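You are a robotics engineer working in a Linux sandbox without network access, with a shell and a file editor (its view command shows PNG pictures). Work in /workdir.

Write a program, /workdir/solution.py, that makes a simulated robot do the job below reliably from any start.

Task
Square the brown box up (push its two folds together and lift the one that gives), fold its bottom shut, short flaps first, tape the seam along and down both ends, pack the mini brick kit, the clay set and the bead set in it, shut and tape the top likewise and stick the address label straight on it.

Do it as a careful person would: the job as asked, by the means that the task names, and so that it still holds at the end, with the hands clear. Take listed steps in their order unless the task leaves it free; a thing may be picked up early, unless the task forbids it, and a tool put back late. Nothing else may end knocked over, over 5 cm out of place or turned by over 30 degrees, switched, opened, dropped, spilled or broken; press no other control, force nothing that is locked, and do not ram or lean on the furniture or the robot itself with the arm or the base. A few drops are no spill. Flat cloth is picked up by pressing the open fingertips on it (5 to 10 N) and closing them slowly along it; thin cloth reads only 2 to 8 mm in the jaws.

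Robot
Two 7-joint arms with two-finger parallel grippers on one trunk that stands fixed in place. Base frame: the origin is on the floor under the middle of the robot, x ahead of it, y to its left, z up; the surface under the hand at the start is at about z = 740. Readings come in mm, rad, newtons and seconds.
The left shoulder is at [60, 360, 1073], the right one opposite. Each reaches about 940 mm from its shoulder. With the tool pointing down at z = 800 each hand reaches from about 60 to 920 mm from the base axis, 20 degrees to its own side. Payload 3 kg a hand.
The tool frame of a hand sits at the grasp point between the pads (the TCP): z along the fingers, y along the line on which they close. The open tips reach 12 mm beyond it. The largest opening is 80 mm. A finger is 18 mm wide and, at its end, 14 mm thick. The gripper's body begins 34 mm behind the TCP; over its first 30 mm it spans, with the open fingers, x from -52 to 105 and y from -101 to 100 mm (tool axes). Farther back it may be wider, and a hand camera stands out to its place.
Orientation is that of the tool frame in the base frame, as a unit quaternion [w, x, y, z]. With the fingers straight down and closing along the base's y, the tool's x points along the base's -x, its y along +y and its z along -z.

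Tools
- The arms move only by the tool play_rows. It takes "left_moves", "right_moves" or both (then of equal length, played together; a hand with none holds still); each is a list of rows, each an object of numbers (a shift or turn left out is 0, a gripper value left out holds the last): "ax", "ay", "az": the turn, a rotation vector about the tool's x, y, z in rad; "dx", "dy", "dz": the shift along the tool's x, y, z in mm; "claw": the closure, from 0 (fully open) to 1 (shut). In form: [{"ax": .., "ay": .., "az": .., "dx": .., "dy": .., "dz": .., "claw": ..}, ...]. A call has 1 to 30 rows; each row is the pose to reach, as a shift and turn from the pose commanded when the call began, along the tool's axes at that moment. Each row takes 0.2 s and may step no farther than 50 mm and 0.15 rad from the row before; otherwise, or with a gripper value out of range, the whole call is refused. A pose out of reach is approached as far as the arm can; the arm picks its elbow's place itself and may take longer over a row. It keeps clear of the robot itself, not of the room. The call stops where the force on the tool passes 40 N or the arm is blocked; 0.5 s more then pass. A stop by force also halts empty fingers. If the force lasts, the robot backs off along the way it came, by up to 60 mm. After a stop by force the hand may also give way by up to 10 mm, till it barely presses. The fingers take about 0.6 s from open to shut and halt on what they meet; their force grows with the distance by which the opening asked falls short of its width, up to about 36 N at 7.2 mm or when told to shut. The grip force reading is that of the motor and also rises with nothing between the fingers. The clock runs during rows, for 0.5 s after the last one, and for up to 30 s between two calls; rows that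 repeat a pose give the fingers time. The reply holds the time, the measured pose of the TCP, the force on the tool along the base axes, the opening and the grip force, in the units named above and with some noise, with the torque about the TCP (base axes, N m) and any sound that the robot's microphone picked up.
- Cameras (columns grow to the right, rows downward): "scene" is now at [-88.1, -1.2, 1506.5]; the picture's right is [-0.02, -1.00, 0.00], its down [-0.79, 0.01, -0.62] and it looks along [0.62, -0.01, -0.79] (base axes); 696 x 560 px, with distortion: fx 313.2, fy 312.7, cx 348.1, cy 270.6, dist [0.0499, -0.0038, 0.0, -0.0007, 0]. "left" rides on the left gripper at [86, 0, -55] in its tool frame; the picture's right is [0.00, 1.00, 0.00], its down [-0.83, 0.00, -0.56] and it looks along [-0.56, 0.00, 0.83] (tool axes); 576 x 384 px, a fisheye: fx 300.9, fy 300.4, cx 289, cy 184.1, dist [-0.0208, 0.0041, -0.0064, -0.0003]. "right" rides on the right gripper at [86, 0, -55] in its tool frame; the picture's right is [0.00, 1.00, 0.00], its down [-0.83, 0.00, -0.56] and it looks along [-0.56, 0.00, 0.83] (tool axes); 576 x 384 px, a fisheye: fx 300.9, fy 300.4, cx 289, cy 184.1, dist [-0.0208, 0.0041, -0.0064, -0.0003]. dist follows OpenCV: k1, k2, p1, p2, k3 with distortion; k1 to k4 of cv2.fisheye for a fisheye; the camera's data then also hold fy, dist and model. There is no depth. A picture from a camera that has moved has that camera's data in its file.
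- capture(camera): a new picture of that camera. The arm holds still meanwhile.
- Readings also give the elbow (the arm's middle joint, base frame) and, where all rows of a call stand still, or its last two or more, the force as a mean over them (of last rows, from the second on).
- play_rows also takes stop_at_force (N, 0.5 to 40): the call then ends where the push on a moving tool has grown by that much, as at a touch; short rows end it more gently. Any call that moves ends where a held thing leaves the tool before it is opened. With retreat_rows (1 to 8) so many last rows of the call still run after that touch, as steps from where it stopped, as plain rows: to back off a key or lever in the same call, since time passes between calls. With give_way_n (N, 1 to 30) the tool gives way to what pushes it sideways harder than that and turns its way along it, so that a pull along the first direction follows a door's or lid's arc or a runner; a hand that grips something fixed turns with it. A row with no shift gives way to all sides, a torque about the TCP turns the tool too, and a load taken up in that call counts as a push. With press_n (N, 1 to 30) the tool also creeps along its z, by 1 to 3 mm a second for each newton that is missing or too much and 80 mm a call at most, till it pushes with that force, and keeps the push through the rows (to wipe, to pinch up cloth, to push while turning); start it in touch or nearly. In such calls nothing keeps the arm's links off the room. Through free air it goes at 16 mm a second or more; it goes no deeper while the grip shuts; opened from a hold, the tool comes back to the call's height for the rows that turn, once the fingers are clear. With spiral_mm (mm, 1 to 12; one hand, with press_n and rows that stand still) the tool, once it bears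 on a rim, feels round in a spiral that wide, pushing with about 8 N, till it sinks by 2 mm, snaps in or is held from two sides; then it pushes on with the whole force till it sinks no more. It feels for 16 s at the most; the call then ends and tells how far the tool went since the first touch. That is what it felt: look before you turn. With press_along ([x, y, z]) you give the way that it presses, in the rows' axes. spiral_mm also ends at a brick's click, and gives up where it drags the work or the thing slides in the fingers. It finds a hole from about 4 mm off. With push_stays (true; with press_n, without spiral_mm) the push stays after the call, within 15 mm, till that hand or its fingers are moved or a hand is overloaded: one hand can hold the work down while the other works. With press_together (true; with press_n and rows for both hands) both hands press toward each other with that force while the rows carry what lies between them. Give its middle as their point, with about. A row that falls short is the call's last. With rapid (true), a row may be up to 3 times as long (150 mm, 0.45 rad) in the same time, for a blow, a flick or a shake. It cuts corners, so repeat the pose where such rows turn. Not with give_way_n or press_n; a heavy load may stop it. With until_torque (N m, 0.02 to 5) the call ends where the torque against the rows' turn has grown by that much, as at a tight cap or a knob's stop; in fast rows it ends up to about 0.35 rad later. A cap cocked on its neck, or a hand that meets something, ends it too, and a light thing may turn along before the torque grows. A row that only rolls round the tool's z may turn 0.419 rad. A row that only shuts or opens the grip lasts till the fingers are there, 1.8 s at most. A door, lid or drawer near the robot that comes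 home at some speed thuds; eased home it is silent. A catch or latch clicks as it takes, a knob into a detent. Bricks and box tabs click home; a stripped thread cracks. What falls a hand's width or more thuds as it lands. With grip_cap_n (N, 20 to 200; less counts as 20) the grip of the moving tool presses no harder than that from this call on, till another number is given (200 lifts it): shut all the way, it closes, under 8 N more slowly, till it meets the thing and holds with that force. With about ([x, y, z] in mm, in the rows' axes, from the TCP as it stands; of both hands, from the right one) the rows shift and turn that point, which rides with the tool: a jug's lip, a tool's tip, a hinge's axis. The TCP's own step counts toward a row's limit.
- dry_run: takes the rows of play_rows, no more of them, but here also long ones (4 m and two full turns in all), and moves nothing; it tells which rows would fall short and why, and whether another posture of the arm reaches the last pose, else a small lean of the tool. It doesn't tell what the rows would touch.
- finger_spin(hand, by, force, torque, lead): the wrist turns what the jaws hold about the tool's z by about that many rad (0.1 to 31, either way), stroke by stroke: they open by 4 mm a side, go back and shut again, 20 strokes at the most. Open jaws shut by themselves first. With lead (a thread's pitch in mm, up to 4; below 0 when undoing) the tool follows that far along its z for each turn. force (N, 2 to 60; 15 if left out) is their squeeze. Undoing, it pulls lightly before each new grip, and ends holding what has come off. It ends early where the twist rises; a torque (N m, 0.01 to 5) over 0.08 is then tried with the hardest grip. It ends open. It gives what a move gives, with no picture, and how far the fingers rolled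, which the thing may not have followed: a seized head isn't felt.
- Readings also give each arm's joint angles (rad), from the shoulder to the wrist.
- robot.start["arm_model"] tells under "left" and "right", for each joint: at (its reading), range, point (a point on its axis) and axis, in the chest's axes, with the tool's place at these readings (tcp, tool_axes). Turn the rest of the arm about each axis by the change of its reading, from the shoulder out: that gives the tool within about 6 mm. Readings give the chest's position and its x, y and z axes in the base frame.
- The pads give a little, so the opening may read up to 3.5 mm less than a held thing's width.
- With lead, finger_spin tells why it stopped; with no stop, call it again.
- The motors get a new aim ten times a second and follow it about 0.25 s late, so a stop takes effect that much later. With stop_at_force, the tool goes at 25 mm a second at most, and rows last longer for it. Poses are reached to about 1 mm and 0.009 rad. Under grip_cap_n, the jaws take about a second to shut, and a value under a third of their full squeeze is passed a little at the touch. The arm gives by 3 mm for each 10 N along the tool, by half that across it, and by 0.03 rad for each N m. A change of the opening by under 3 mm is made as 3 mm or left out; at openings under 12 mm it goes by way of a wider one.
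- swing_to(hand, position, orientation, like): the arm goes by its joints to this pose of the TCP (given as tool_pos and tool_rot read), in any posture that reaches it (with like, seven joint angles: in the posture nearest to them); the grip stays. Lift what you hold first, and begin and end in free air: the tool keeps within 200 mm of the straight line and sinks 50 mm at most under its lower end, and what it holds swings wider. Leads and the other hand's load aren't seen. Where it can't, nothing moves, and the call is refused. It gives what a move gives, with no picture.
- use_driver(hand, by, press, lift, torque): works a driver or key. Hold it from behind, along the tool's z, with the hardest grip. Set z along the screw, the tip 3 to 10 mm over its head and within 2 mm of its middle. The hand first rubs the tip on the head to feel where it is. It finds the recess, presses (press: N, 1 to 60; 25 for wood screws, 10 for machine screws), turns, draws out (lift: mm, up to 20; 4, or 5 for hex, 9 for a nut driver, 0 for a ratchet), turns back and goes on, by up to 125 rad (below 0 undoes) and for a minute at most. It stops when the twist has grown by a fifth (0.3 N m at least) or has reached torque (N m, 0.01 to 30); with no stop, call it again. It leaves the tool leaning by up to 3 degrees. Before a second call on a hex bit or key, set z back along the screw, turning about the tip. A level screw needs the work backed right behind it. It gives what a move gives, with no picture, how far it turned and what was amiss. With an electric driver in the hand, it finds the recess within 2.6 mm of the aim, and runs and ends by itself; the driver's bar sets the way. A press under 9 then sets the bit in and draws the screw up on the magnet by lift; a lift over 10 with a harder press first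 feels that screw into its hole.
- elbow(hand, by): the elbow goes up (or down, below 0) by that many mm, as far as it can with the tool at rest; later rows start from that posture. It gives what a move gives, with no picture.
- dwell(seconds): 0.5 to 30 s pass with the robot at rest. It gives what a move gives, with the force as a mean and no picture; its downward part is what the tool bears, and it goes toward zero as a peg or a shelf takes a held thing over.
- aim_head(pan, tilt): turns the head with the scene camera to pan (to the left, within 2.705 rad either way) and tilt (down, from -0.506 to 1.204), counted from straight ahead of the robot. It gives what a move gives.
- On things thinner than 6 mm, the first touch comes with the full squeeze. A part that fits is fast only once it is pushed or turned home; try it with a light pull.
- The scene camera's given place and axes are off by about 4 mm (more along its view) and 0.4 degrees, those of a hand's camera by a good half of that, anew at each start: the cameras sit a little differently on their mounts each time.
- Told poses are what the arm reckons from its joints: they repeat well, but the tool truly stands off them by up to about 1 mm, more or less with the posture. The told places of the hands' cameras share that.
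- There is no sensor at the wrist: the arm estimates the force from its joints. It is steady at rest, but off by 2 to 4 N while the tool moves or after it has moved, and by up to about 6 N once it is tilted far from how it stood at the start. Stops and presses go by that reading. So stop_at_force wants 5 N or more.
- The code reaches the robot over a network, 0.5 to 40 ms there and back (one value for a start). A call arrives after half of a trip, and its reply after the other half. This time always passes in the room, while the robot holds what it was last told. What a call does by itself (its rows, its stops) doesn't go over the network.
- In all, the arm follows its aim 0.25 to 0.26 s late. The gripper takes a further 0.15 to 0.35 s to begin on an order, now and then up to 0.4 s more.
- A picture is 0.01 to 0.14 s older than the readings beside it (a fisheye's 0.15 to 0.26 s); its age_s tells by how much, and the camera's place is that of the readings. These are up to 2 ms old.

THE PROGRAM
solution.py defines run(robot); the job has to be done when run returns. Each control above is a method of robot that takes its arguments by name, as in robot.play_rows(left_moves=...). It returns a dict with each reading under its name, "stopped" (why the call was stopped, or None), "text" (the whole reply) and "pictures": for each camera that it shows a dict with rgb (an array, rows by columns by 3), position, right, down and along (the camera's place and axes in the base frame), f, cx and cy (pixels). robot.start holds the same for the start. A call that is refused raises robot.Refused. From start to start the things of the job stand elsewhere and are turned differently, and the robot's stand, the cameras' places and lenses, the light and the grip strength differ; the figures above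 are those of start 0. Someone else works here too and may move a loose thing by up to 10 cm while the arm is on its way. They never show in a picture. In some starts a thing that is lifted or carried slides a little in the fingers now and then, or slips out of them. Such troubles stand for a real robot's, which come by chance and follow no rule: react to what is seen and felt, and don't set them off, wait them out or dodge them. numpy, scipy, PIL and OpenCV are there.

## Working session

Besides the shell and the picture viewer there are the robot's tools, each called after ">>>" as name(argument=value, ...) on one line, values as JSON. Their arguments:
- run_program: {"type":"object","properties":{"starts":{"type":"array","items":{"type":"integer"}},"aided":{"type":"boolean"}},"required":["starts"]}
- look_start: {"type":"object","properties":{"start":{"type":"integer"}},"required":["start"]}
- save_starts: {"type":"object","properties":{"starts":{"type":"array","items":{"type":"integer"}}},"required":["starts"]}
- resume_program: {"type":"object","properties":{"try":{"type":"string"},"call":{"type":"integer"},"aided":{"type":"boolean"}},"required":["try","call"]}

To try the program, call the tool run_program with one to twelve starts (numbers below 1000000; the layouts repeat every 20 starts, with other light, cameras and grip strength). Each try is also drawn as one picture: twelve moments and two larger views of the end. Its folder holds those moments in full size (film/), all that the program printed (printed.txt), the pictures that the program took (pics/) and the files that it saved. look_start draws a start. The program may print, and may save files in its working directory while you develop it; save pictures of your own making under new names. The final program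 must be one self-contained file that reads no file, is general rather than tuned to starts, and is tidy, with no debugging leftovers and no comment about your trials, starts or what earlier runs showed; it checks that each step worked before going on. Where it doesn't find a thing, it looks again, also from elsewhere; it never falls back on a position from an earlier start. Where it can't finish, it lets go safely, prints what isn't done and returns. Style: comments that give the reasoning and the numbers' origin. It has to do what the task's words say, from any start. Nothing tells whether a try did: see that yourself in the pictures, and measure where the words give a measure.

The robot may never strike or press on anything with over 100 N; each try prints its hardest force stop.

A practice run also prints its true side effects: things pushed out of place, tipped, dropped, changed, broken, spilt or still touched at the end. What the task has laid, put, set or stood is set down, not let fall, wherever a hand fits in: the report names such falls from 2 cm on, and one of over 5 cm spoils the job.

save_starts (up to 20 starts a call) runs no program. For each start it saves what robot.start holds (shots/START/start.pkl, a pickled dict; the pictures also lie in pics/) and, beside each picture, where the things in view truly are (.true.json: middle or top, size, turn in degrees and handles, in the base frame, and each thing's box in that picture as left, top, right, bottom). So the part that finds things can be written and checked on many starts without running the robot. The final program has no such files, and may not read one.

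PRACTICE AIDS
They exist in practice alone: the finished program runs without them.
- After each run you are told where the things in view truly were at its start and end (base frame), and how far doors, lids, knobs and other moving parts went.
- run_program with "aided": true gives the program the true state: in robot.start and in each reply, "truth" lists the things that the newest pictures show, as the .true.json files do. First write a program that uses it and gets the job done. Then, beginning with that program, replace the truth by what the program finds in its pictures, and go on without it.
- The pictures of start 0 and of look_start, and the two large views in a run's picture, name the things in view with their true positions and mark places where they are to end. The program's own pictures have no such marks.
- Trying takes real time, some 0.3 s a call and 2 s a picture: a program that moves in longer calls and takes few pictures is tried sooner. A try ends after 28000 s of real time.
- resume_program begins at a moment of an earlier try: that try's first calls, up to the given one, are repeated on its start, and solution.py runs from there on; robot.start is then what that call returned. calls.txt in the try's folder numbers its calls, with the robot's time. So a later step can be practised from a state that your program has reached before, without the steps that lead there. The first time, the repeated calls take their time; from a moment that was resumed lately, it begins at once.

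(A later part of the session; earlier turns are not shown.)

```bash
cd /workdir; cat src/3_vision* src/4_things*
```

```text
# ---------------------------------------------------------------------------------- seeing
# Hue, saturation and brightness ranges after dividing the picture by the table's grey.  The
# saturation bounds lie half-way between a thing's own and the table's, which puts outlines right.
COLOURS = {
    "brown": ((20, 44), (0.26, 0.60), (0.25, 9)),
    "green": ((85, 160), (0.22, 1), (0.2, 9)),
    "blue": ((185, 225), (0.16, 1), (0.35, 9)),
    "purple": ((250, 325), (0.16, 1), (0.25, 9)),
    "red": ((-16, 14), (0.45, 1), (0.3, 9)),
    "black": ((-20, 340), (0, 0.4), (0, 0.52)),
    "white": ((-20, 340), (0, 0.22), (1.28, 9)),
}


class View:
    """A picture redrawn as a pinhole camera's, so that straight edges are straight."""

    FOCAL, WIDTH, HEIGHT = 300.0, 840, 560

    def __init__(self, pic, balls, cast=None):
        self.eye = np.array(pic["position"], float)
        self.axes = np.array([pic["right"], pic["down"], pic["along"]], float)
        self.error = 2.0 if pic["model"] == "fisheye" else 6.0  # mm on the table, from the cameras' mounts
        x, y = np.meshgrid((np.arange(self.WIDTH) - self.WIDTH / 2) / self.FOCAL,
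                           (np.arange(self.HEIGHT) - self.HEIGHT / 2) / self.FOCAL)
        column, row = self.distort(pic, x, y)
        rgb = cv2.remap(cv2.GaussianBlur(pic["rgb"].astype(np.float32), (0, 0), 0.6), column, row,
                        cv2.INTER_LINEAR)
        rows, columns = pic["rgb"].shape[:2]
        self.valid = (column > 1) & (column < columns - 2) & (row > 1) & (row < rows - 2)
        rays = (np.dstack([x, y, np.ones_like(x)]) @ self.axes).astype(np.float32)
        rays /= np.linalg.norm(rays, axis=2, keepdims=True)
        for centre, radius in balls:  # what the robot hides tells nothing
            distance = norm(centre - self.eye)
            if distance > radius:
                toward = unit(centre - self.eye).astype(np.float32)
                self.valid &= rays @ toward < math.sqrt(1 - (radius / distance) ** 2)
        ground = self.eye + rays * ((TABLE - self.eye[2]) / np.minimum(rays[..., 2:], -1e-3))
        self.near = (np.abs(ground[..., 0] - 560) < 400) & (np.abs(ground[..., 1] + 160) < 620)
        middle = self.valid & (np.abs(ground[..., 0] - 530) < 230) & (np.abs(ground[..., 1] + 150) < 400)
        self.grey = self.table_grey(rgb[middle][::7] + 1, cast)
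        self.hsv = cv2.cvtColor((rgb / self.grey).astype(np.float32), cv2.COLOR_RGB2HSV)
        self.hsv[..., 0] -= 360 * (self.hsv[..., 0] > 340)

    @staticmethod
    def distort(pic, x, y):
        k, r = pic["dist"], np.hypot(x, y) + 1e-9
        if pic["model"] == "fisheye":
            t = np.arctan(r)
            scale = t * np.polyval([k[3], k[2], k[1], k[0], 1], t * t) / r
            x, y = x * scale, y * scale
        else:
            scale = np.polyval([k[4], k[1], k[0], 1], r * r)
            x, y = (x * scale + 2 * k[2] * x * y + k[3] * (r * r + 2 * x * x),
                    y * scale + 2 * k[3] * x * y + k[2] * (r * r + 2 * y * y))
        return (pic["f"] * x + pic["cx"]).astype(np.float32), (pic["fy"] * y + pic["cy"]).astype(np.float32)

    @staticmethod
    def table_grey(samples, cast):
        """The table's colour: the median of the nearly grey samples.  A known cast is kept."""
        tint = np.log(samples / (1.0 if cast is None else cast))
        grey = samples[np.ptp(tint, axis=1) < (0.33 if cast is None else 0.15)]
        if len(grey) < 300:
            return vec(125, 120, 110) if cast is None else cast
        level = np.median(grey, 0)
        return level if cast is None else cast * level.sum() / cast.sum()

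    def depth(self, points):
        return np.maximum((points - self.eye) @ self.axes[2], 15)

    def pixels(self, points):
        across = (points - self.eye) @ self.axes[:2].T
        return across / self.depth(points)[..., None] * self.FOCAL + (self.WIDTH / 2, self.HEIGHT / 2)

    def at_height(self, pixels, z):
        rays = np.c_[(pixels - (self.WIDTH / 2, self.HEIGHT / 2)) / self.FOCAL, np.ones(len(pixels))] @ self.axes
        return self.eye + rays * (z - self.eye[2]) / np.minimum(rays[:, 2:], -1e-3)

    def mask(self, colour):
        low, high = np.array(COLOURS[colour], float).T
        return cv2.inRange(self.hsv, low, high) // 255 * self.valid.astype(np.uint8)

    def silhouette(self, parts):
        image = np.zeros(self.valid.shape, np.uint8)
        for part in parts:
            hull = cv2.convexHull(np.round(self.pixels(part) * 16).astype(np.int32))
            cv2.fillConvexPoly(image, hull, 1, shift=4)
        return image

    def blobs(self, mask, bridge):
        """The outlines of the patches of a mask that lie over the work table, the largest first."""
        mask = cv2.morphologyEx(mask * self.near, cv2.MORPH_OPEN, np.ones((2, 2), np.uint8), anchor=(0, 0))
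        mask = cv2.morphologyEx(mask, cv2.MORPH_CLOSE, np.ones((bridge, bridge), np.uint8))
        found = cv2.findContours(mask, cv2.RETR_EXTERNAL, cv2.CHAIN_APPROX_SIMPLE)[0]
        return sorted((c for c in found if cv2.contourArea(c) > 25), key=cv2.contourArea, reverse=True)


def sample(image, pixels):
    pixels = pixels.astype(np.float32)
    return cv2.remap(image.astype(np.float32), pixels[..., 0], pixels[..., 1], cv2.INTER_LINEAR)


def outline(view, parts):
    """Points on the outline of a set of convex parts.

    Gives their weights on the corners, their outward normals, and the share of its edge that each stands for.
    """
    weights, normals, shares, first = [], [], [], 0
    count = sum(len(part) for part in parts)
    for part in parts:
        pixels, depth = view.pixels(part), view.depth(part)
        hull = cv2.convexHull(pixels.astype(np.float32), returnPoints=False)[:, 0]
        for a, b in zip(hull, np.roll(hull, -1)):
            edge = pixels[b] - pixels[a]
            n = min(60, round(norm(edge) / 4))
            if n and min(depth[a], depth[b]) > 15:
                share = (np.arange(n) + 0.5) / n
                w = np.zeros((n, count))
                w[:, first + a], w[:, first + b] = 1 - share, share
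                weights.append(w)
                normals += [unit((edge[1], -edge[0]))] * n
                shares += [min(norm(part[b] - part[a]) / 60, 1) / max(n, 6)] * n
        first += len(part)
    if not weights:
        return np.zeros((0, count)), np.zeros((0, 2)), np.zeros(0)
    weights, normals = np.vstack(weights), np.array(normals)
    beyond = (view.pixels(weights @ np.vstack(parts)) + 2.5 * normals)[None]
    free = (sample(view.silhouette(parts), beyond)[0] < 0.1) & (sample(view.valid, beyond)[0] > 0.9)
    return weights[free], normals[free], np.array(shares)[free]


def fit(views, masks, shape, guess, spread, reaches=(24, 16, 10, 6, 4, 4)):
    """Moves the parameters of shape(x) (convex parts) till its outline lies on the masks' edges.

    Across each point of the outline the mask is summed over a short line, which tells how far off the
    edge is.  `spread` is how far each parameter may plausibly be from the guess.  Gives the
    parameters, the share of the visible outline that lies on an edge, and their uncertainty.
    """
    guess, spread = np.array(guess, float), np.array(spread, float)
    x = guess.copy()
    for reach in reaches:
        parts = shape(x)
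        corners = np.vstack(parts)
        nudged = [np.vstack(shape(x + 0.1 * step)) for step in np.eye(len(x))]
        gram, pull = np.diag(spread ** -2), (guess - x) / spread ** 2
        seen = agreed = 0
        for view, mask in zip(views, masks):
            weights, normals, shares = outline(view, parts)
            if not len(weights):
                continue
            points = weights @ corners
            pixels, zoom = view.pixels(points), view.FOCAL / view.depth(points)
            step = np.maximum(zoom, 1)  # the lines go by pixels, or by mm where these are longer
            line = pixels[:, None] + (normals * step[:, None])[:, None] * np.arange(-reach, reach + 1)[:, None]
            profile, clear = sample(mask, line), sample(view.valid, line).min(1) > 0.9
            offset = profile.sum(1) - reach - 0.5
            edge = clear & (profile[:, 0] > 0.5) & (profile[:, -1] < 0.5)
            slope = np.column_stack([((view.pixels(weights @ c) - pixels) * normals).sum(1) for c in nudged]) * 10
            # The points of an edge err together, so a whole edge counts as three measurements.
            trust = 3 * shares * edge / (1 + (view.error * zoom) ** 2) / (1 + (offset / (0.4 * reach)) ** 2)
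            gram += slope.T @ (slope * trust[:, None])
            pull += slope.T @ (offset * step * trust)
            seen += shares @ clear
            agreed += shares @ (edge & (np.abs(offset) < 3))
        x += np.linalg.solve(gram, pull)
    return x, agreed / (seen + 0.5), np.sqrt(np.diag(np.linalg.inv(gram)))
# ---------------------------------------------------------------------------------- the things
SETS = {"brick kit": ("green", 170, 56, 40), "clay set": ("blue", 150, 52, 40), "bead set": ("purple", 130, 40, 34)}
LABEL_LENGTH, LABEL_WIDTH, FEEDER_HEIGHT = 114, 76, 75

# The tape gun lies on its side, x from the handle to the roller.
GUN_RED = [brick((-153, -25), (-26, -9), (14, 46)), drum(34, 7.5, 36, (54, 55))]
GUN_BODY = [brick((-153, -20), (-28, -6), (0, 47)), drum(34, 7.5, 55, (0, 58)), brick((60, 154), (-63, -15), (0, 56))]
GUN_GRIP, GUN_ROLLER, ROLLER_RADIUS = vec(-45, -17, 29), vec(141.5, -50.5, 29), 12

# The box: half its outer length, width and height, the board, and the flaps' length.
HALF_LONG, HALF_WIDE, HALF_HIGH, BOARD, FLAP = 123.5, 88.5, 52.75, 3.5, 86
SHORT_HINGE, LONG_HINGE = 47, 51  # heights of the flaps' creases over the box's middle
FLAT_LONG, FLAT_WIDE = 205, 137   # half the outline of the box as it comes
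FLAT_ANGLE = 2.2                  # and the angle between its walls then


class Thing:
    """Something that lies on the table: `shape` is what shows in its colour, `body` what is in the way."""

    def __init__(self, name, colour, shape, body=None):
        self.name, self.colour, self.shape, self.body = name, colour, shape, body or shape
        self.place = None

    def masks(self, views, place):
        """Its colour in each view.  Print leaves holes in that, so a one-piece thing's patch is filled out."""
        masks = []
        for view in views:
            mask = view.mask(self.colour)
            if len(self.shape) == 1:
                expected = view.silhouette(placed(self.shape, place))
                size = 2 * round(math.sqrt(expected.sum()) / 8) + 3
                count, patches = cv2.connectedComponents(mask * cv2.dilate(expected, np.ones((size, size))))
                inside = np.bincount(patches[expected > 0], minlength=count)
                whole = np.bincount(patches.ravel(), minlength=count)
                own = ((inside > 0.4 * whole) & (whole > 0.01 * expected.sum()) & (np.arange(count) > 0))[patches]
                mask = np.zeros_like(mask)
                if own.any():
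                    cv2.fillConvexPoly(mask, cv2.convexHull(cv2.findNonZero(own.astype(np.uint8))), 1)
            masks.append(mask)
        return masks

    def guesses(self, views):
        """Places where a patch of its colour has about its size."""
        part = self.shape[0]
        size, middle = np.ptp(part, axis=0), part.mean(0)
        for view in views:
            for blob in view.blobs(view.mask(self.colour), 5)[:5]:
                ground = view.at_height(blob[:, 0].astype(float), TABLE + middle[2])
                centre, sides, angle = cv2.minAreaRect(ground[:, :2].astype(np.float32))
                along = angle + 90 * (sides[1] > sides[0])
                if 0.55 * size[0] < max(sides) < size[0] + size[2] + 45 and min(sides) < size[1] + size[2] + 45:
                    for yaw in (along, along + 180)[:len(self.shape)]:
                        yield (*(centre - (turn(Z, yaw) @ middle)[:2]), yaw)

    def find(self, views):
        """Looks where it was last seen, and else everywhere.  Tells whether it was found."""
        best, tried = (0.45, None), []
        for guess in itertools.chain([] if self.place is None else [self.place], self.guesses(views)):
            if any(norm(np.subtract(guess, other)) < 12 for other in tried):
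                continue
            tried.append(guess)
            place = guess
            for reaches in ((14, 10, 6), (6, 4, 4)):
                place, match, doubt = fit(views, self.masks(views, place), lambda x: placed(self.shape, x),
                                          place, (25, 25, 20), reaches)
            if match > best[0] and doubt.max() < 6:
                best = (match, place)
            if best[0] > 0.8:
                break
        if best[1] is not None:
            self.place = best[1]
        return best[1] is not None


def set_of(name):
    colour, length, width, height = SETS[name]
    return Thing(name, colour, [brick((-length / 2, length / 2), (-width / 2, width / 2), (0, height))])


class Label(Thing):
    """The address label on its feeder; x points from the feeder's back to the label's free end."""

    def __init__(self):
        sheet = brick((-LABEL_LENGTH / 2, LABEL_LENGTH / 2), (-LABEL_WIDTH / 2, LABEL_WIDTH / 2),
                      (FEEDER_HEIGHT - 0.2, FEEDER_HEIGHT))
        super().__init__("address label", "white", [sheet], [brick((-86, 57), (-60, 60), (0, FEEDER_HEIGHT + 1))])

    def guesses(self, views):
        """Only white that lies on black is the label; its free end faces the robot."""
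        for x, y, yaw in super().guesses(views):
            place = (x, y, 180 + wrap(yaw, 180))
            frame = [brick((-80, 25), (-55, 55), (FEEDER_HEIGHT,))]
            for view in views:
                rim = view.silhouette(placed(frame, place)) * view.valid * (1 - view.silhouette(placed(self.shape, place)))
                if (rim * view.mask("black")).sum() > 0.3 * rim.sum() > 0:
                    yield place
                    break


class Leaflet(Thing):
    """An A3 board that leans back by 27 degrees; its place is the middle of its foot."""

    def __init__(self):
        board = np.array([(up * sind(27) + t, y, up * cosd(27)) for up in (0, 297) for y in (-210, 210) for t in (0, 2)])
        steps = [brick((z * math.tan(math.radians(27)), 195), (-210, 210), (0, z + 15)) for z in range(0, 260, 15)]
        super().__init__("leaflet", "white", [board], steps)

    def guesses(self, views):
        for view in views:
            for blob in view.blobs(view.mask("white"), 7)[:4]:
                ground = view.at_height(blob[:, 0].astype(float), TABLE)
                foot = ground[ground[:, 0] < ground[:, 0].min() + 110]
                if 620 < foot[:, 0].min() and 250 < np.ptp(foot[:, 1]) < 520:
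                    yield foot[:, 0].min() + 20, (foot[:, 1].min() + foot[:, 1].max()) / 2, 0.0


def table_edge(view):
    """The table's near edge, where the picture turns from dark to light: a point on it and its inward normal."""
    light = (view.hsv[..., 2] > 0.68) * 2.0 - 1
    along = np.arange(-450, 451, 10.0)[:, None]
    best = (-np.inf, None, None)
    for yaw, x in itertools.product(range(-25, 26), range(150, 450, 4)):
        inward, point = heading(yaw), vec(x, -150, TABLE)
        line = point + along * np.cross(Z, inward)
        sides = view.pixels(np.stack([line + inward * d for d in (5, 20, 45, -5, -12, -20)])).astype(int)
        rows, columns = sides[..., 1].clip(0, view.HEIGHT - 1), sides[..., 0].clip(0, view.WIDTH - 1)
        level = light[rows, columns] * view.valid[rows, columns].all(0)
        contrast = level[:3].sum() - level[3:].sum()
        if contrast > best[0]:
            best = (contrast, point, inward)
    return best[1:]


class Box:
    """The squared box.  `u` is its long axis (to the left), `v` the level one across it (away from the robot).

    `tilt` is its turn about u: 0 upright, 90 lying with the top flaps away from the robot, 180 on its
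    top flaps.  `flaps` holds how far each flap is folded in: bottom then top, of each the short ones
    (+u, -u) and the long ones (+v, -v when upright).
    """

    def __init__(self, place, tilt, flaps=(0,) * 8, skew=0.0):
        self.place, self.tilt, self.flaps, self.skew = np.array(place, float), tilt, np.array(flaps, float), skew
        self.u = heading(place[2])
        self.v = np.cross(self.u, Z)
        height = {0: HALF_HIGH, 90: HALF_WIDE, 180: LONG_HINGE + FLAP - 1}[tilt]
        self.centre = vec(place[0], place[1], TABLE + height)
        self.top = self.centre + Z * HALF_HIGH
        self.axes = turn(self.u, tilt) @ np.column_stack([self.v, self.u, Z])
        self.upper = slice(0, 4) if tilt == 180 else slice(4, 8)  # the flaps that point up

    def moved(self, place, tilt=None):
        return Box(place, self.tilt if tilt is None else tilt, self.flaps, self.skew)

    def parts(self):
        """The walls as one block, and the flaps."""
        parts = [brick((-HALF_WIDE, HALF_WIDE), (-HALF_LONG, HALF_LONG), (-50.5, 50.5))]
        sides = ((Y, HALF_LONG, SHORT_HINGE, 82), (-Y, HALF_LONG, SHORT_HINGE, 82),
                 (X, HALF_WIDE, LONG_HINGE, 120), (-X, HALF_WIDE, LONG_HINGE, 120))
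        for angle, (up, (out, reach, hinge, half)) in zip(self.flaps, itertools.product((-Z, Z), sides)):
            along = up * cosd(angle) - out * sind(angle)
            side = np.cross(out, up)
            board = brick((0, FLAP), (-half, half), (-BOARD / 2, BOARD / 2))
            parts.append(out * (reach - BOARD / 2) + up * hinge + board @ [along, side, np.cross(along, side)])
        shear = np.eye(3) + np.outer(Y, X) * math.tan(math.radians(self.skew))
        return [self.centre + part @ (self.axes @ shear).T for part in parts]

    def refit(self, views, spread=8.0, loose=4.0):
        """The box as the views show it, and how well it matches.  `loose` is the doubt in the flaps' angles."""
        def box(x):
            return Box(x[:3], self.tilt, x[4:], x[3])

        masks = [cv2.morphologyEx(view.mask("brown"), cv2.MORPH_CLOSE, np.ones((3, 3), np.uint8)) for view in views]
        x, match, doubt = fit(views, masks, lambda x: box(x).parts(), np.r_[self.place, self.skew, self.flaps],
                              np.r_[spread, spread, spread / 2, 2.0, np.broadcast_to(loose, 8)])
        return box(x), match * (doubt[:3].max() < 3)


class Obstacles:
    """Upright blocks that stand on the table, and the table itself."""

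    def __init__(self, things):
        rows = [(*thing.place, *part.min(0), *part.max(0), part.shape[0] > 8) for thing in things for part in thing.body]
        rows = np.array(rows, float).reshape(-1, 10)
        self.origin, self.cos, self.sin = rows[:, :2], np.cos(np.radians(rows[:, 2])), np.sin(np.radians(rows[:, 2]))
        self.middle, self.half = (rows[:, 3:6] + rows[:, 6:9]) / 2, (rows[:, 6:9] - rows[:, 3:6]) / 2
        self.rounding = rows[:, 9] * self.half[:, 0]  # a drum is a block rounded by its radius

    def room(self, points):
        """The least distance from the points to any block; below 0 inside one."""
        dx, dy = (points[:, None, k] - self.origin[:, k] for k in (0, 1))
        x = np.abs(dx * self.cos + dy * self.sin - self.middle[:, 0]) - self.half[:, 0] + self.rounding
        y = np.abs(dy * self.cos - dx * self.sin - self.middle[:, 1]) - self.half[:, 1] + self.rounding
        side = np.hypot(np.maximum(x, 0), np.maximum(y, 0)) + np.minimum(np.maximum(x, y), 0) - self.rounding
        over = points[:, None, 2] - TABLE - self.middle[:, 2] - self.half[:, 2]
        return float(np.min(np.hypot(np.maximum(side, 0), np.maximum(over, 0)) + np.minimum(np.maximum(side, over), 0),
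                            initial=500))


def swept(poses, points):
    """Where the points of a hand come along a path."""
    return np.vstack([p + points @ R.T for p, R in subdivide({"hand": poses}, 25, 0.2)["hand"]])


def edge_points(parts, spacing=30):
    """Points along the edges of blocks with eight corners."""
    pairs = [(a, a | bit) for a in range(8) for bit in (1, 2, 4) if not a & bit]
    return np.vstack([np.linspace(part[a], part[b], 2 + int(norm(part[b] - part[a]) / spacing))
                      for part in parts for a, b in pairs])
```

```bash
cd /workdir; cat src/5_paths*
```

```text
# ---------------------------------------------------------------------------------- the paths
# Each function gives poses, most of them for both hands as {hand: [pose, ...]}.  The planner checks
# the very poses that are played later.
TOE, HEEL = vec(-9, 0, 12), vec(9, 0, 12)  # the fingertips' edges away from the camera and on its side
SIDES = {"left": 1, "right": -1}           # the left hand takes the box's +u end and its near side
HOME = {"left": (vec(490, 120, 1120), lean(X, -20)), "right": (vec(500, -440, 1120), lean(X, -20))}
OPEN_ANGLE = 78                            # any farther, and the rising wall would meet the left gripper's body


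def both(poses):
    """From a list of {hand: pose} to {hand: list of poses}."""
    return {hand: [pose[hand] for pose in poses] for hand in poses[0]}


def alone(hand, path):
    """Paths for one hand at work and the other out of its way."""
    return {other: path if other == hand else [HOME[other]] * len(path) for other in HANDS}


def vantage(place, hand):
    """A hand beside a place, from where its camera looks down on it."""
    return vec(place[0] + 55, place[1] + SIDES[hand] * 240, 1130), HOME[hand][1]


def folds(place, angle=FLAT_ANGLE, squeeze=0.0, height=0.0):
    """Fingers at the two folds of the flat box at `place`, as it opens to a parallelogram of `angle`.

    A push on a board's outer corner holds the box shut, one on the crease opens it.  So the left
    fingers lean forward and put their edge on the crease, 3.5 mm over the table, and the right ones
    lean back, off the lower corner.  The right fold rises straight up and the left one is pushed under
    it, so that the hands and the box keep to the patch of table that the flat box covered.  Meanwhile
    it is held just off the table, on which it would wedge.
    """
    u = heading(place[2])
    height += np.interp(angle, (7, 14, 45, OPEN_ANGLE), (0, 4, 4, 0))
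    left = vec(place[0], place[1], TABLE + height) + u * (FLAT_LONG - min(170 * (1 - cosd(angle)), 130) - squeeze / 2)
    tip = float(np.interp(angle, (35, 70), (8, 28)))  # keeps the gripper's body off the rising wall
    back, below = (float(np.interp(angle, (10, 45, OPEN_ANGLE), values)) for values in ((10, 0, 0), (7, 7, 12)))
    span = 240 + 170 * cosd(angle) + 2 * BOARD * sind(angle) + 10 * sind(back) - squeeze
    return {"left": put(left + Z * (0.7 + 18 * sind(tip)), lean(-u, tip), TOE),
            "right": put(left - u * span + Z * (BOARD + 170 * sind(angle) - below), lean(u, -back), TOE)}


def on_flat(place, height):
    """Both hands' fingertips over the flat box's walls, to slide it by."""
    u = heading(place[2])
    return {hand: put(vec(place[0], place[1], TABLE + 10 + height) + s * u * 110, lean(-s * u), 12 * Z)
            for hand, s in SIDES.items()}


def opening_up(place):
    """The hands' whole way from over the flat box till it is square."""
    return both([folds(place, squeeze=-16, height=height) for height in (110, 0)] + [folds(place, angle) for angle in range(18, OPEN_ANGLE + 1, 15)])


def opened(place):
    """Where `folds` leaves the box."""
    centre = vec(place[0], place[1], 0) + heading(place[2]) * (FLAT_LONG - 130 - HALF_LONG)
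    return Box((centre[0], centre[1], place[2]), 90)


def overfold(box):
    """The right hand's body rides on the top corner and shears the lying box over to 135 degrees."""
    foot = vec(box.place[0], box.place[1], TABLE) - box.u * (HALF_LONG - BOARD)
    track = [(-13 - 170 * cosd(angle), 170 * sind(angle) - 31, 0) for angle in (OPEN_ANGLE, 84)]
    track += [(2.5 * tip - 13, np.interp(tip, (0, 25, 40), (139, 135, 126)), tip) for tip in range(0, 41, 5)]
    return [(foot + box.u * along + Z * up, lean(box.u, -tip)) for along, up, tip in track]


class Carry:
    """The box between the fingertips of both hands, on its way from one place and tilt to another.

    The hands lean in by 43 degrees, the least that keeps their bodies off the end walls, and roll with
    the box about its long axis.  `spot` is the point of the end wall that they hold (across, along the
    tube): as high as it can be at both ends of the way, which keeps the hands above the other things.
    """

    SPOTS = {(90, 180): (-35, -15), (180, 90): (-35, -15), (90, 0): (-45, 26)}
    CLAW = 0.62
    LIFT = TABLE + 255  # turning, the flaps' corners sweep a circle of 163 mm, which has to pass over the feeder

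    def __init__(self, box, goal, roll):
        self.box, self.goal, self.roll = box, goal, roll
        self.spot = self.SPOTS[box.tilt, goal.tilt]

    def hands(self, share, gap, rise=0.0, height=None):
        """Both hands when that share of the way is done, `gap` off the walls."""
        centre = self.box.centre + (self.goal.centre - self.box.centre) * share
        centre[2] = (centre[2] if height is None else height) + rise
        u = heading(self.box.place[2] + (self.goal.place[2] - self.box.place[2]) * share)
        tilt = (self.goal.tilt - self.box.tilt) * share
        point = centre + turn(u, self.box.tilt + tilt) @ (np.cross(u, Z) * self.spot[0] + Z * self.spot[1])
        return {hand: put(point + s * u * (HALF_LONG + gap), turn(u, self.roll + tilt) @ lean(-s * u, 43), TOE)
                for hand, s in SIDES.items()}

    def arrive(self):
        return [self.hands(0, 45, 110), self.hands(0, 16, 25), self.hands(0, 8)]

    def travel(self, gap):
        return [self.hands(share, gap, height=self.LIFT) for share in np.linspace(0, 1, 7)] + [self.hands(1, gap, 12)]

    def leave(self):
        return [self.hands(1, 12), self.hands(1, 18, 25), self.hands(1, 45, 110)]

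    def whole(self):
        return both(self.arrive() + self.travel(0) + self.leave())


def pinch_flap(box, hand, end, height=0.0):
    """A hand astride the upper edge of its own long flap of the upright box, the camera toward one end."""
    return (box.centre - SIDES[hand] * box.v * (HALF_WIDE - BOARD / 2) + Z * (LONG_HINGE + FLAP - 10 + height),
            lean(end * box.u))


def on_flap(angle, radius, thickness=BOARD / 2):
    """(inward, up) from a flap's crease to a point on its outer face, when it is folded in by `angle`."""
    return radius * sind(angle) - thickness * cosd(angle), radius * cosd(angle) + thickness * sind(angle)


def short_flaps(box, track):
    """Open hands, upright, whose inner fingers follow a track (inward, up) from the short flaps' creases."""
    crease = box.centre + Z * SHORT_HINGE
    return [{hand: put(crease + s * box.u * (HALF_LONG - BOARD / 2 - inward) + Z * up, lean(box.v), vec(0, -s * 54, 12))
             for hand, s in SIDES.items()} for inward, up in track]


def far_flap(box, track):
    """The right hand, whose fingertips follow a track (inward, up) from the far long flap's crease.

    It leans away more and more, which leaves the left hand room to come down on the seam.
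    """
    crease = box.centre + Z * LONG_HINGE + box.v * (HALF_WIDE - BOARD / 2) - box.u * 55
    return [put(crease - box.v * inward + Z * up, lean(-box.v, np.interp(inward, (-30, 30), (30, 42))), TOE)
            for inward, up in track]


# Fingertips go round with a flap instead of sliding on it: rubber on card grips too well to slide under load.
SHORT_TRACK = [(-20, 125), (-9, 55), (8, 54), (22, 46), (33, 30), (37, 12), (37, 0), (35, -12)]
DEEP_TRACK = [(33, -24), (30, -30), (26, -33), (22, -35)]  # on to 170 degrees: a crease gives back 42 % of its fold
LONG_TRACK = [(-45, 115), (-9, 58), (10, 56), (28, 45), (42, 25), (46, 9)]
# A splayed flap is taken from below: the fingertips come in so low that they miss its edge, then rise under it.
SCOOP_TRACK = [(-110, 110), (-102, -24), (-73, -24)] + [on_flap(angle, radius) for angle, radius in (
    (-92, 73), (-74, 73), (-56, 73), (-38, 72), (-20, 68), (-2, 62))] + LONG_TRACK[2:]


def splay(box):
    """Both hands bend the long flaps outward from inside, and then rise off them.

    They begin leaning, which keeps the wrists apart, and end upright, which keeps the cameras off the flaps.
    """
    track = [(-60, 170, 16), (14, 115, 16), (10, 48, 16)]
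    track += [(*on_flap(-angle, 46, -2), max(0, 16 - angle / 3)) for angle in (10, 30, 50, 70, 90, 110, 130, 145)]
    crease = box.centre + Z * LONG_HINGE
    return [{hand: put(crease - s * box.v * (HALF_WIDE - BOARD / 2 - inward) + Z * up, lean(s * box.v, tip), HEEL)
             for hand, s in SIDES.items()} for inward, up, tip in track + [(-34, -24, 0), (-40, -5, 0), (-40, 60, 0)]]


def over_short_flaps(box, height):
    """The open left hand with a finger on the end of each short flap, leaning away from the far side."""
    return put(box.centre + Z * (SHORT_HINGE + height) - box.v * 42, lean(box.v, 20), TOE)


def near_flap(box, angle, press=0.0):
    """The open left hand with one finger on the near long flap and one past its edge, as the flap stands at `angle`.

    When the flap is down, the second finger lies on the far flap, so one hand holds both.  The hand
    leans to the near side by 38 degrees, under the right arm that will reach across for the taping.
    """
    crease = box.centre + Z * (LONG_HINGE - press) - box.v * (HALF_WIDE - BOARD / 2) - box.u * 52
    across, normal = box.v * sind(angle) + Z * cosd(angle), Z * sind(angle) - box.v * cosd(angle)
    y = box.u * cosd(20) + across * sind(20)
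    z = lean(box.v * cosd(20) - box.u * sind(20), 38)[:, 2]
    z = unit(z - y * (y @ z))
    x = np.cross(y, z)
    radius = np.interp(angle, (-108, -30, 0, 45, 90), (96, 86, 80, 84, 93))  # the first finger stays 12 mm inside the edge
    return put(crease + across * radius + normal * (BOARD / 2 + 9 * abs(x @ normal)), np.column_stack([x, y, z]), 12 * Z)


def near_way(box):
    """The left hand's way to the near flap, standing or splayed, and round with it till it is nearly down."""
    if box.tilt == 180:
        poses = [near_flap(box, angle) for angle in (-8, 12, 34, 52, 52, 64, 75, 85)]
        return [shifted(poses[0], Z * 50 - box.v * 25)] + poses
    poses = [near_flap(box, angle) for angle in (-108, *range(-90, 76, 15), 85)]
    return [shifted(poses[0], Z * 135 - box.v * 35), shifted(poses[0], -box.v * 30)] + poses


def far_way(box):
    """Both hands while the right one folds the far flap.

    The empty box would slide away, so the left hand folds the near flap half-way meanwhile.  On the
    packed one it holds the short flaps down instead.
    """
    if box.tilt == 180:
        return {"left": near_way(box)[:len(LONG_TRACK)], "right": far_flap(box, LONG_TRACK)}
    right = far_flap(box, SCOOP_TRACK[:1] + SCOOP_TRACK)
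    return {"left": [over_short_flaps(box, 55)] + [over_short_flaps(box, 0)] * (len(right) - 1), "right": right}


def beside_seam(box, height):
    """The left hand on the near flap, clear of the 60 mm wide gun that runs along the seam."""
    return put(box.top - box.v * 58 + box.u * 10 + Z * height, lean(box.v, 45), HEEL)


def gun_pose(box, grasp, along, up, pitch):
    """The hand that holds the gun with its roller's axis `along` the seam (from the middle) and `up` from the top.

    The gun runs from the +u end to the -u end.  `pitch` is the angle between its handle and that way;
    `grasp` is the pose of the hand in the gun's axes.
    """
    x, y = box.u * cosd(pitch) - Z * sind(pitch), box.u * sind(pitch) + Z * cosd(pitch)
    R = np.column_stack([x, y, np.cross(x, y)])
    return box.top - box.u * along + Z * up + R @ (grasp[0] - GUN_ROLLER), R @ grasp[1]


PLAIN_GRASP = (GUN_GRIP, lean(X))


def grasp_at(place, grasp):
    """A pose given in a thing's axes, when that thing lies at `place`."""
    R = turn(Z, place[2])
    return vec(place[0], place[1], TABLE) + R @ grasp[0], R @ grasp[1]


def set_grasps(thing):
    """A set is held across its middle by its top 11 mm, with the camera toward one end or the other."""
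    return [(Z * (thing.shape[0][:, 2].max() + 1), lean(end * X)) for end in (1, -1)]


def into_box(box, name, end, height):
    """The hand that holds a set `height` over the place where it lets go.

    The gripper's body is wider than the box, so the two big sets are lowered till it meets the rim.
    They go side by side, with the hand rolled by 7 degrees so that the body's inner end dips into the
    box.  The small one goes across on top, between the ends of the short flaps, with the body inside.
    """
    if name == "bead set":
        return vec(*box.place[:2], TABLE + 82 + height), lean(end * box.v)
    side = -1 if name == "brick kit" else 1
    return box.top + box.v * side * 28 + Z * (height - 42), turn(box.u, -7 * side) @ lean(end * box.u)


def taping(box, gun, lead=()):
    """Both hands till the tape is cut, roughly.

    The left one follows `lead` and holds the flaps; the right one fetches the gun from its place and runs
    it up the first end, along the seam and down the other end, while the left one makes way.
    """
    take = grasp_at(gun, PLAIN_GRASP)
    run = [gun_pose(box, PLAIN_GRASP, *stop) for stop in (
        (-185, 110, 90), (-165, -55, 92), (-135, -55, 92), (-135, 0, 90), (-96, 12, 68), (-96, 12, 68), (123, 12, 40),
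        (135, -10, 25), (135, -58, 25), (145, -58, 55), (180, 80, 55))]
    right = [raised(take, 1100)] * (len(lead) + 1) + [take, raised(take, run[0][0][2])] + run
    return {"left": [*lead] + [near_flap(box, 90)] * 8 + [beside_seam(box, 0)] * 6, "right": right}


PINCH = 16  # mm of the label that go between the pads, of the 24 that stand out from the feeder


def edge_on(tip, toward, pitch, side):
    """A hand with one finger over the other, its tip at `tip`, that points `pitch` below a level direction."""
    z, x = toward * cosd(pitch) - Z * sind(pitch), side * np.cross(Z, toward)
    return put(tip, np.column_stack([x, np.cross(z, x), z]), 12 * Z)


def at_feeder(place, side, back=0.0, up=0.0):
    """The hand at the label's free end.  It points 32 degrees down, which keeps its body 14 mm over the table."""
    out = heading(place[2])
    tip = vec(place[0], place[1], TABLE + FEEDER_HEIGHT + up) + out * (LABEL_LENGTH / 2 - PINCH + back)
    return edge_on(tip, -out, 32, side)


# (back, up) of the fingertips: in from behind, up as the label's end tips into the pads' plane, then peeling it off.
REACH_TRACK = [(40, 60), (40, 0), (0, 0), (-3, 11)]
PEEL_TRACK = [(-7, 27), (-14, 45), (-22, 70), (-26, 120), (-26, 215)]


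def label_middle(box):
    """The leaflet shows the label along the seam, in the middle of one flap."""
    return box.top - box.v * 43


def over_label(box, side, along, up):
    """The hand that holds the label, its fingertips `along` the seam from the label's middle and `up` from the box.

    At 55 degrees the gripper's body just passes the box's end.
    """
    return edge_on(label_middle(box) + box.u * along + Z * up, -box.u, 55, side)


# The label hangs from the fingers till its far end touches, and is then laid back from there.
LAY_TRACK = [(-20, 140), (-20, 100), (-18, 90), (-6, 82), (6, 70), (16, 56), (24, 42), (29, 29), (31.5, 19)]
```

```bash
cd /workdir; cat src/6_rig* src/7_plan*
```

```text
# ---------------------------------------------------------------------------------- the robot
class Stopped(Trouble):
    """The robot ended a move early."""


class Rig:
    """The robot, commanded in poses of the base frame."""

    TRAVEL = 1130  # hands cross the table and change posture this high, 110 mm over the standing box

    def __init__(self, robot):
        self.robot, self.reply = robot, robot.start
        self.arms = {hand: Arm(robot.start, hand) for hand in HANDS}
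        self.aim = {hand: self.pose(hand) for hand in HANDS}
        self.first = {hand: self.joints(hand)[0] for hand in HANDS}
        self.casts = {}   # each camera's picture of the table's grey
        self.sounds = ""

    def call(self, control, **arguments):
        self.reply = getattr(self.robot, control)(**arguments)
        self.sounds += "".join(line for line in self.reply["text"].splitlines() if line.startswith("heard"))
        return self.reply

    def pose(self, hand):
        w, x, y, z = self.reply[hand + "_tool_rot"]
        return np.array(self.reply[hand + "_tool_pos"]), Rotation.from_quat([x, y, z, w]).as_matrix()

    def joints(self, hand):
        return np.array([self.reply[hand + "_joint angles"]])

    def force(self, hand):
        return np.array(self.reply[hand + "_ft_force"])

    def opening(self, hand):
        return self.reply[hand + "_grip_width"]

    def move(self, paths, pace=45, claw=None):
        """Plays {hand: [pose, ...]} at no more than `pace` mm a row (0.2 s).  `claw` may differ by hand."""
        claws = claw if isinstance(claw, dict) else dict.fromkeys(HANDS, claw)
        rows = subdivide({hand: [self.aim[hand], *path] for hand, path in paths.items()}, pace, 0.14)
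        for first in range(1, max(map(len, rows.values())), 30):
            moves = {}
            for hand in rows:
                (origin, axes), claw = self.aim[hand], claws[hand]
                moves[hand + "_moves"] = [
                    dict(zip(("dx", "dy", "dz", "ax", "ay", "az", "claw"),
                             map(float, [*axes.T @ (p - origin), *rotvec(axes.T @ R), *[claw] * (claw is not None)])))
                    for p, R in rows[hand][first:first + 30]]
                self.aim[hand] = rows[hand][first:first + 30][-1]
            reply = self.call("play_rows", **moves)
            if reply["stopped"] or "out of reach" in reply["text"]:
                for hand in HANDS if reply["stopped"] else rows:
                    self.aim[hand] = self.pose(hand)
                raise Stopped(reply["stopped"] or "a pose was out of reach")

    def go(self, poses, pace=45, claw=None):
        self.move({hand: [pose] for hand, pose in poses.items()}, pace, claw)

    def grip(self, hand, claw):
        self.move({hand: [self.aim[hand]] * 2}, claw=claw)

    def feel(self, poses, push, goal, depths):
        """Goes to poses(depth), depth by depth, till push() has grown by `goal`.  Gives that depth, or None."""
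        before = push()
        for depth in depths:
            self.go(poses(depth))
            if push() - before >= goal:
                return depth
        return None

    # ------------------------------------------------------------------------------ postures
    def choices(self, paths, entering=(), staying=()):
        """Ways to play paths side by side, the best first: (ease, {hand: posture to swing to beforehand, or None}).

        A hand that is `entering` comes to its path from above, as it stands or after a swing.  One that
        is `staying` goes on from where it is.  Any other is taken to be free to choose its posture later.
        """
        steps = subdivide({hand: [self.aim[hand] if hand in staying else raised(path[0], self.TRAVEL), *path]
                           for hand, path in paths.items()}, 40, 0.14)
        lead = subdivide({hand: [self.aim[hand], steps[hand][0]] for hand in entering}, 40, 0.14)
        count, waiting = max(map(len, steps.values())), max(map(len, lead.values()), default=0)
        eases, postures, balls = {}, {}, {}
        for hand, arm in self.arms.items():
            now = self.joints(hand)
            ease, starts, trail = vec(0.5), [None], np.tile(now, (count, 1, 1))
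            if hand in staying:
                ease, trail = arm.follow(now, steps[hand])
            elif hand in entering:
                lead_ease, way = arm.follow(now, lead[hand])
                starts = np.vstack([way[-1], arm.postures(steps[hand][0])])
                ease, trail = arm.follow(starts, steps[hand])
                ease[0] = min(ease[0], lead_ease[0])
                # A swing takes time and is less foreseeable, so it has to be clearly better.
                ease[1:] -= np.clip(ease[1:], 0, 0.5) * (0.4 + 0.03 * np.abs(starts[1:] - now).sum(1))
                starts = [None, *starts[1:]]
            elif hand in paths:
                starts = arm.postures(steps[hand][0])
                if not len(starts):
                    return []
                ease, trail = arm.follow(starts, steps[hand])
            trail = np.concatenate([np.tile(now, (waiting, len(ease), 1)), trail])
            if hand in entering:
                trail[:waiting, 0] = way[:, 0]
            centres, radii = arm.balls(trail[::2].reshape(-1, 7))
            centres = centres.reshape(-1, len(ease), len(radii), 3)
            if (entering or staying) and hand in paths.keys() - {*entering, *staying}:  # till then, it stands where it is
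                centres = np.concatenate([centres, np.broadcast_to(arm.balls(now)[0], centres.shape)], 2)
                radii = np.tile(radii, 2)
            eases[hand], postures[hand], balls[hand] = ease, starts, (centres, radii)
        # The robot stops by itself where these balls come within 30 mm of each other.
        apart = (gaps(balls["left"], balls["right"]) - 30) / 100 if entering or len(paths) == 2 else 0.5
        score = np.minimum(np.minimum.outer(eases["left"], eases["right"]), apart)
        score += 1e-3 * np.add.outer(eases["left"], eases["right"])
        order = np.dstack(np.unravel_index(np.argsort(-score, axis=None), score.shape))[0]
        return [(score[i, j], {"left": postures["left"][i], "right": postures["right"][j]}) for i, j in order]

    def swing(self, hand, pose, posture):
        x, y, z, w = map(float, Rotation.from_matrix(pose[1]).as_quat())
        reply = self.call("swing_to", hand=hand, position=pose[0].tolist(), orientation=[w, x, y, z],
                          like=posture.tolist())
        self.aim[hand] = self.pose(hand) if reply["stopped"] else pose
        if reply["stopped"]:
            raise Stopped(reply["stopped"])

    def enter(self, paths, claw=None, hands=HANDS, staying=()):
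        """Brings the hands over the starts of their paths, in postures from which these can be played."""
        above = {hand: raised(paths[hand][0], self.TRAVEL) for hand in hands if hand in paths}
        self.rise(above)
        refused = []
        for attempt in range(8):
            ease, swings = next(((ease, swings) for ease, postures in self.choices(paths, above, staying)
                                 for swings in [{hand: postures[hand] for hand in above if postures[hand] is not None}]
                                 if all(np.abs(q - bad).max() > 0.3 for q in swings.values() for bad in refused)), (-1, {}))
            try:
                if attempt == 0 and ease < 0 or attempt == 3:
                    self.untangle(above)
                    refused = []
                elif ease > -0.15:
                    if len(swings) < len(above):
                        self.go({hand: pose for hand, pose in above.items() if hand not in swings}, claw=claw)
                    for hand, posture in swings.items():
                        refused.append(posture)
                        self.swing(hand, above[hand], posture)
                        refused.pop()
                    if swings and claw is not None:
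                        self.go(above, claw=claw)
                    return
            except (Stopped, self.robot.Refused):
                continue
        raise Trouble("the arms find no posture for the next step")

    def rise(self, hands):
        if any(self.aim[hand][0][2] < self.TRAVEL - 1 for hand in hands):
            self.go({hand: raised(self.aim[hand], self.TRAVEL) for hand in hands})

    def untangle(self, hands):
        """Takes the hands out to their own sides, with the elbows up as the robot started.

        The robot refuses a swing for which it finds no way; from another place it mostly finds one.
        """
        self.rise(hands)
        for hand in hands:
            side = vec(470, SIDES[hand] * 330 - 100, self.TRAVEL)
            for via in (side, side + (90, 0, 60), side + (0, SIDES[hand] * 150, 120), None):
                try:
                    self.swing(hand, (side, lean(X)), self.first[hand])
                    break
                except (Stopped, self.robot.Refused):
                    if via is not None:
                        with contextlib.suppress(Stopped):
                            self.go({hand: (via, self.aim[hand][1])})

    # ------------------------------------------------------------------------------ cameras
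    def look(self, *cameras):
        """New views.  The robot's own parts are masked out of them."""
        views = []
        for camera in cameras:
            picture = self.robot.capture(camera=camera)["pictures"][camera]
            balls = [(vec(60, y, 780), 110) for y in (360, -360)]  # the arms' feet
            for hand, arm in self.arms.items():
                if hand != camera:
                    centres, radii = arm.balls(self.joints(hand))
                    balls += zip(centres[0], radii + 14)
                (tcp, R), half = self.pose(hand), self.opening(hand) / 2
                balls += [(tcp + R @ (0, side * (half + y), z), radius) for side in (1, -1)
                          for y, z, radius in ((7, 4, 17), (13, -12, 19), (17, -27, 21))]
                balls += [(tcp + R @ (0, y, -63), 40) for y in range(-90, 91, 20)]
            views.append(View(picture, balls, self.casts.get(camera)))
            self.casts.setdefault(camera, views[-1].grey)
        return views


# ---------------------------------------------------------------------------------- the plan
def sweep(paths, opening=60):
    """The points that the hands pass through on {hand: [pose, ...]}, as far as they are low enough to meet anything."""
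    points = np.vstack([swept(path, hand_points(opening)) for path in paths.values()])
    return points[points[:, 2] < TABLE + 285]


class Planner:
    """Chooses where on the table each stage is done, by the room there and by what the arms can do."""

    ROOM = 5      # the least distance planned from anything; the cameras err by 2 to 3 mm
    EASY = 0.12   # rad from the joints' limits that is good enough

    def __init__(self, rig, edge, gun, fixed, loose):
        self.rig, self.edge, self.gun, self.fixed, self.loose = rig, edge, gun, fixed, loose

    def inside(self, point):
        """How far a point lies in from the table's near edge."""
        return (vec(point[0], point[1], TABLE) - self.edge[0]) @ self.edge[1]

    def ease(self, *stages):
        """The ease of the hardest of these paths; the rest are not played once one is hopeless."""
        worst = 0.5
        for paths in stages:
            worst = min(worst, max((ease for ease, _ in self.rig.choices(paths)), default=-1))
            if worst < 0:
                break
        return worst

    def pick(self, options, points, stages, tries=14):
        """The first option that has room and is easy, else the easiest.  Those with sets in the way come later."""
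        fixed, loose = Obstacles(self.fixed), Obstacles(self.loose)
        roomy = []
        for rank, option in enumerate(options):
            swept_points = points(option)
            if swept_points[:, 2].min() > TABLE - 3 and fixed.room(swept_points) > self.ROOM:
                roomy.append((rank + 40 * (loose.room(swept_points) < self.ROOM), rank, option))
                if len(roomy) >= 2 * tries:
                    break
        best = (0.0, None)
        for *_, option in sorted(roomy)[:tries]:
            best = max(best, (self.ease(*stages(option)), option), key=lambda pair: pair[0])
            if best[0] >= self.EASY:
                break
        if best[1] is None:
            raise Trouble("there is no place on the table where the arms can do the next step")
        return best[1]

    @staticmethod
    def flat_points(place):
        box = opened(place)
        sheet = placed([brick((-FLAT_LONG, FLAT_LONG), (-FLAT_WIDE, FLAT_WIDE), (5, 9))], place)
        return np.vstack([sweep(opening_up(place), 48), sweep({"right": overfold(box)}, 48), edge_points(sheet),
                          sweep(both(Carry(box, box.moved(box.place, 180), -20).arrive()), 30)])

    def flat_place(self, place):
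        """Where the box can be squared: where it lies, or the shortest slide away."""
        shifts = sorted(itertools.product(range(-60, 61, 15), range(-75, 76, 15), (0, -8, 8, -16, 16)),
                        key=lambda s: math.hypot(s[0], s[1], 3 * s[2]))
        fixed, sheet = Obstacles(self.fixed), brick((-FLAT_LONG - 28, FLAT_LONG + 28), (-FLAT_WIDE, FLAT_WIDE), (5, 9))
        places = [place + shift for shift in shifts if self.inside(place + shift) > 95]
        places = [p for p in places if p is places[0] or fixed.room(edge_points(placed([sheet], p), 60)) > 0]
        return self.pick(places, self.flat_points, lambda p: [opening_up(p), {"right": overfold(opened(p))}])

    def work_stages(self, box):
        """The hands' paths for shutting and taping a box where it stands."""
        stages = [taping(box, self.gun.place, near_way(box)), far_way(box), both(short_flaps(box, SHORT_TRACK))]
        return stages + [both(splay(box))] * (box.tilt == 0)

    def work_points(self, box):
        tape, *others = self.work_stages(box)
        splayed = Box(box.place, box.tilt, [0] * 6 + [-90 * (box.tilt == 0)] * 2).parts()
        return np.vstack([sweep({"left": tape["left"], "right": tape["right"][-11:]}), *map(sweep, others),
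                          edge_points(splayed[:1] + splayed[5:])])

    @staticmethod
    def carry_points(carry):
        goal = edge_points(carry.goal.parts())
        return np.vstack([sweep(carry.whole(), 30), goal[goal[:, 2] > TABLE]])

    def places(self, best, xs, ys, yaws):
        """Places on a grid, the nearest to `best` first; the box's seam has to be well over the table."""
        grid = [vec(*place) for place in itertools.product(xs, ys, yaws) if self.inside(place) > 88]
        return sorted(grid, key=lambda place: norm((place - best) * (1, 0.5, 3)))

    def work_places(self):
        """The right arm gets its wrist round the gun only near the robot, with the box turned toward it."""
        places = self.places((430, -190, 68), range(400, 521, 15), range(-310, -69, 30), (52, 60, 68, 76))
        return sorted(places, key=lambda place: norm((place - (430, -190, 68 - max(0, place[0] - 430) / 4)) * (1, 0.5, 5)))

    def to_bottom_work(self, box):
        """The carry that stands the lying box on its top flaps, where its bottom can be shut and taped."""
        def points(carry):
            return np.vstack([self.carry_points(carry), self.work_points(carry.goal), sweep(both(back(carry).arrive()), 30)])

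        def back(carry):
            return Carry(carry.goal, carry.goal.moved(carry.goal.place, 90), 65)

        return self.pick((Carry(box, box.moved(place, 180), roll) for place in self.work_places() for roll in (-25, -10)), points,
                         lambda carry: [both(back(carry).arrive()), carry.whole(), *self.work_stages(carry.goal)])

    def to_side(self, box):
        """The carry that lays it down again, squarely before the robot, where the next grip is easy."""
        def onward(carry):
            return Carry(carry.goal, carry.goal.moved(carry.goal.place, 0), 65)

        places = self.places((490, -170, 90), range(440, 581, 20), range(-290, -49, 30), (80, 90, 100))
        return self.pick((Carry(box, box.moved(place, 90), 65) for place in places if self.inside(place) > 115),
                         lambda carry: np.vstack([self.carry_points(carry), self.carry_points(onward(carry))]),
                         lambda carry: [carry.whole(), onward(carry).whole()])

    def to_upright(self, box):
        places = [box.place] + self.places(box.place, range(440, 581, 20), range(-290, -49, 30), (80, 90, 100))
        return self.pick((Carry(box, box.moved(place, 0), roll) for place in places for roll in (65, 75)),
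                         self.carry_points, lambda carry: [carry.whole()])

    def top_work(self, box):
        """Where the upright box can be packed, shut and taped."""
        return self.pick((box.moved(place) for place in self.work_places()), self.work_points, self.work_stages)

    def aside(self, thing, points):
        """The nearest place for a set that is clear of the points, with room for the fingers beside it."""
        others = Obstacles([other for other in self.fixed + self.loose if other is not thing])
        leftmost = max(other.place[1] for other in self.fixed + self.loose) + 40  # the table is known to reach so far
        spare = Thing(thing.name, thing.colour, thing.shape)
        for shift in sorted(itertools.product(range(-240, 241, 20), range(-240, 241, 20), (0, -30, 30, -60, 60, 90)), key=norm):
            spare.place = thing.place + shift
            block = edge_points(placed(thing.shape, spare.place), 15)
            if min(map(self.inside, block)) > 0 and spare.place[1] < leftmost and others.room(block) > 12 \
                    and Obstacles([spare]).room(points) > 18 \
                    and any(others.room(swept([grasp_at(spare.place, grasp)], hand_points(76))) > 5 for grasp in set_grasps(thing)):
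                return spare.place
        raise Trouble(f"there is no room to set the {thing.name} aside")
```

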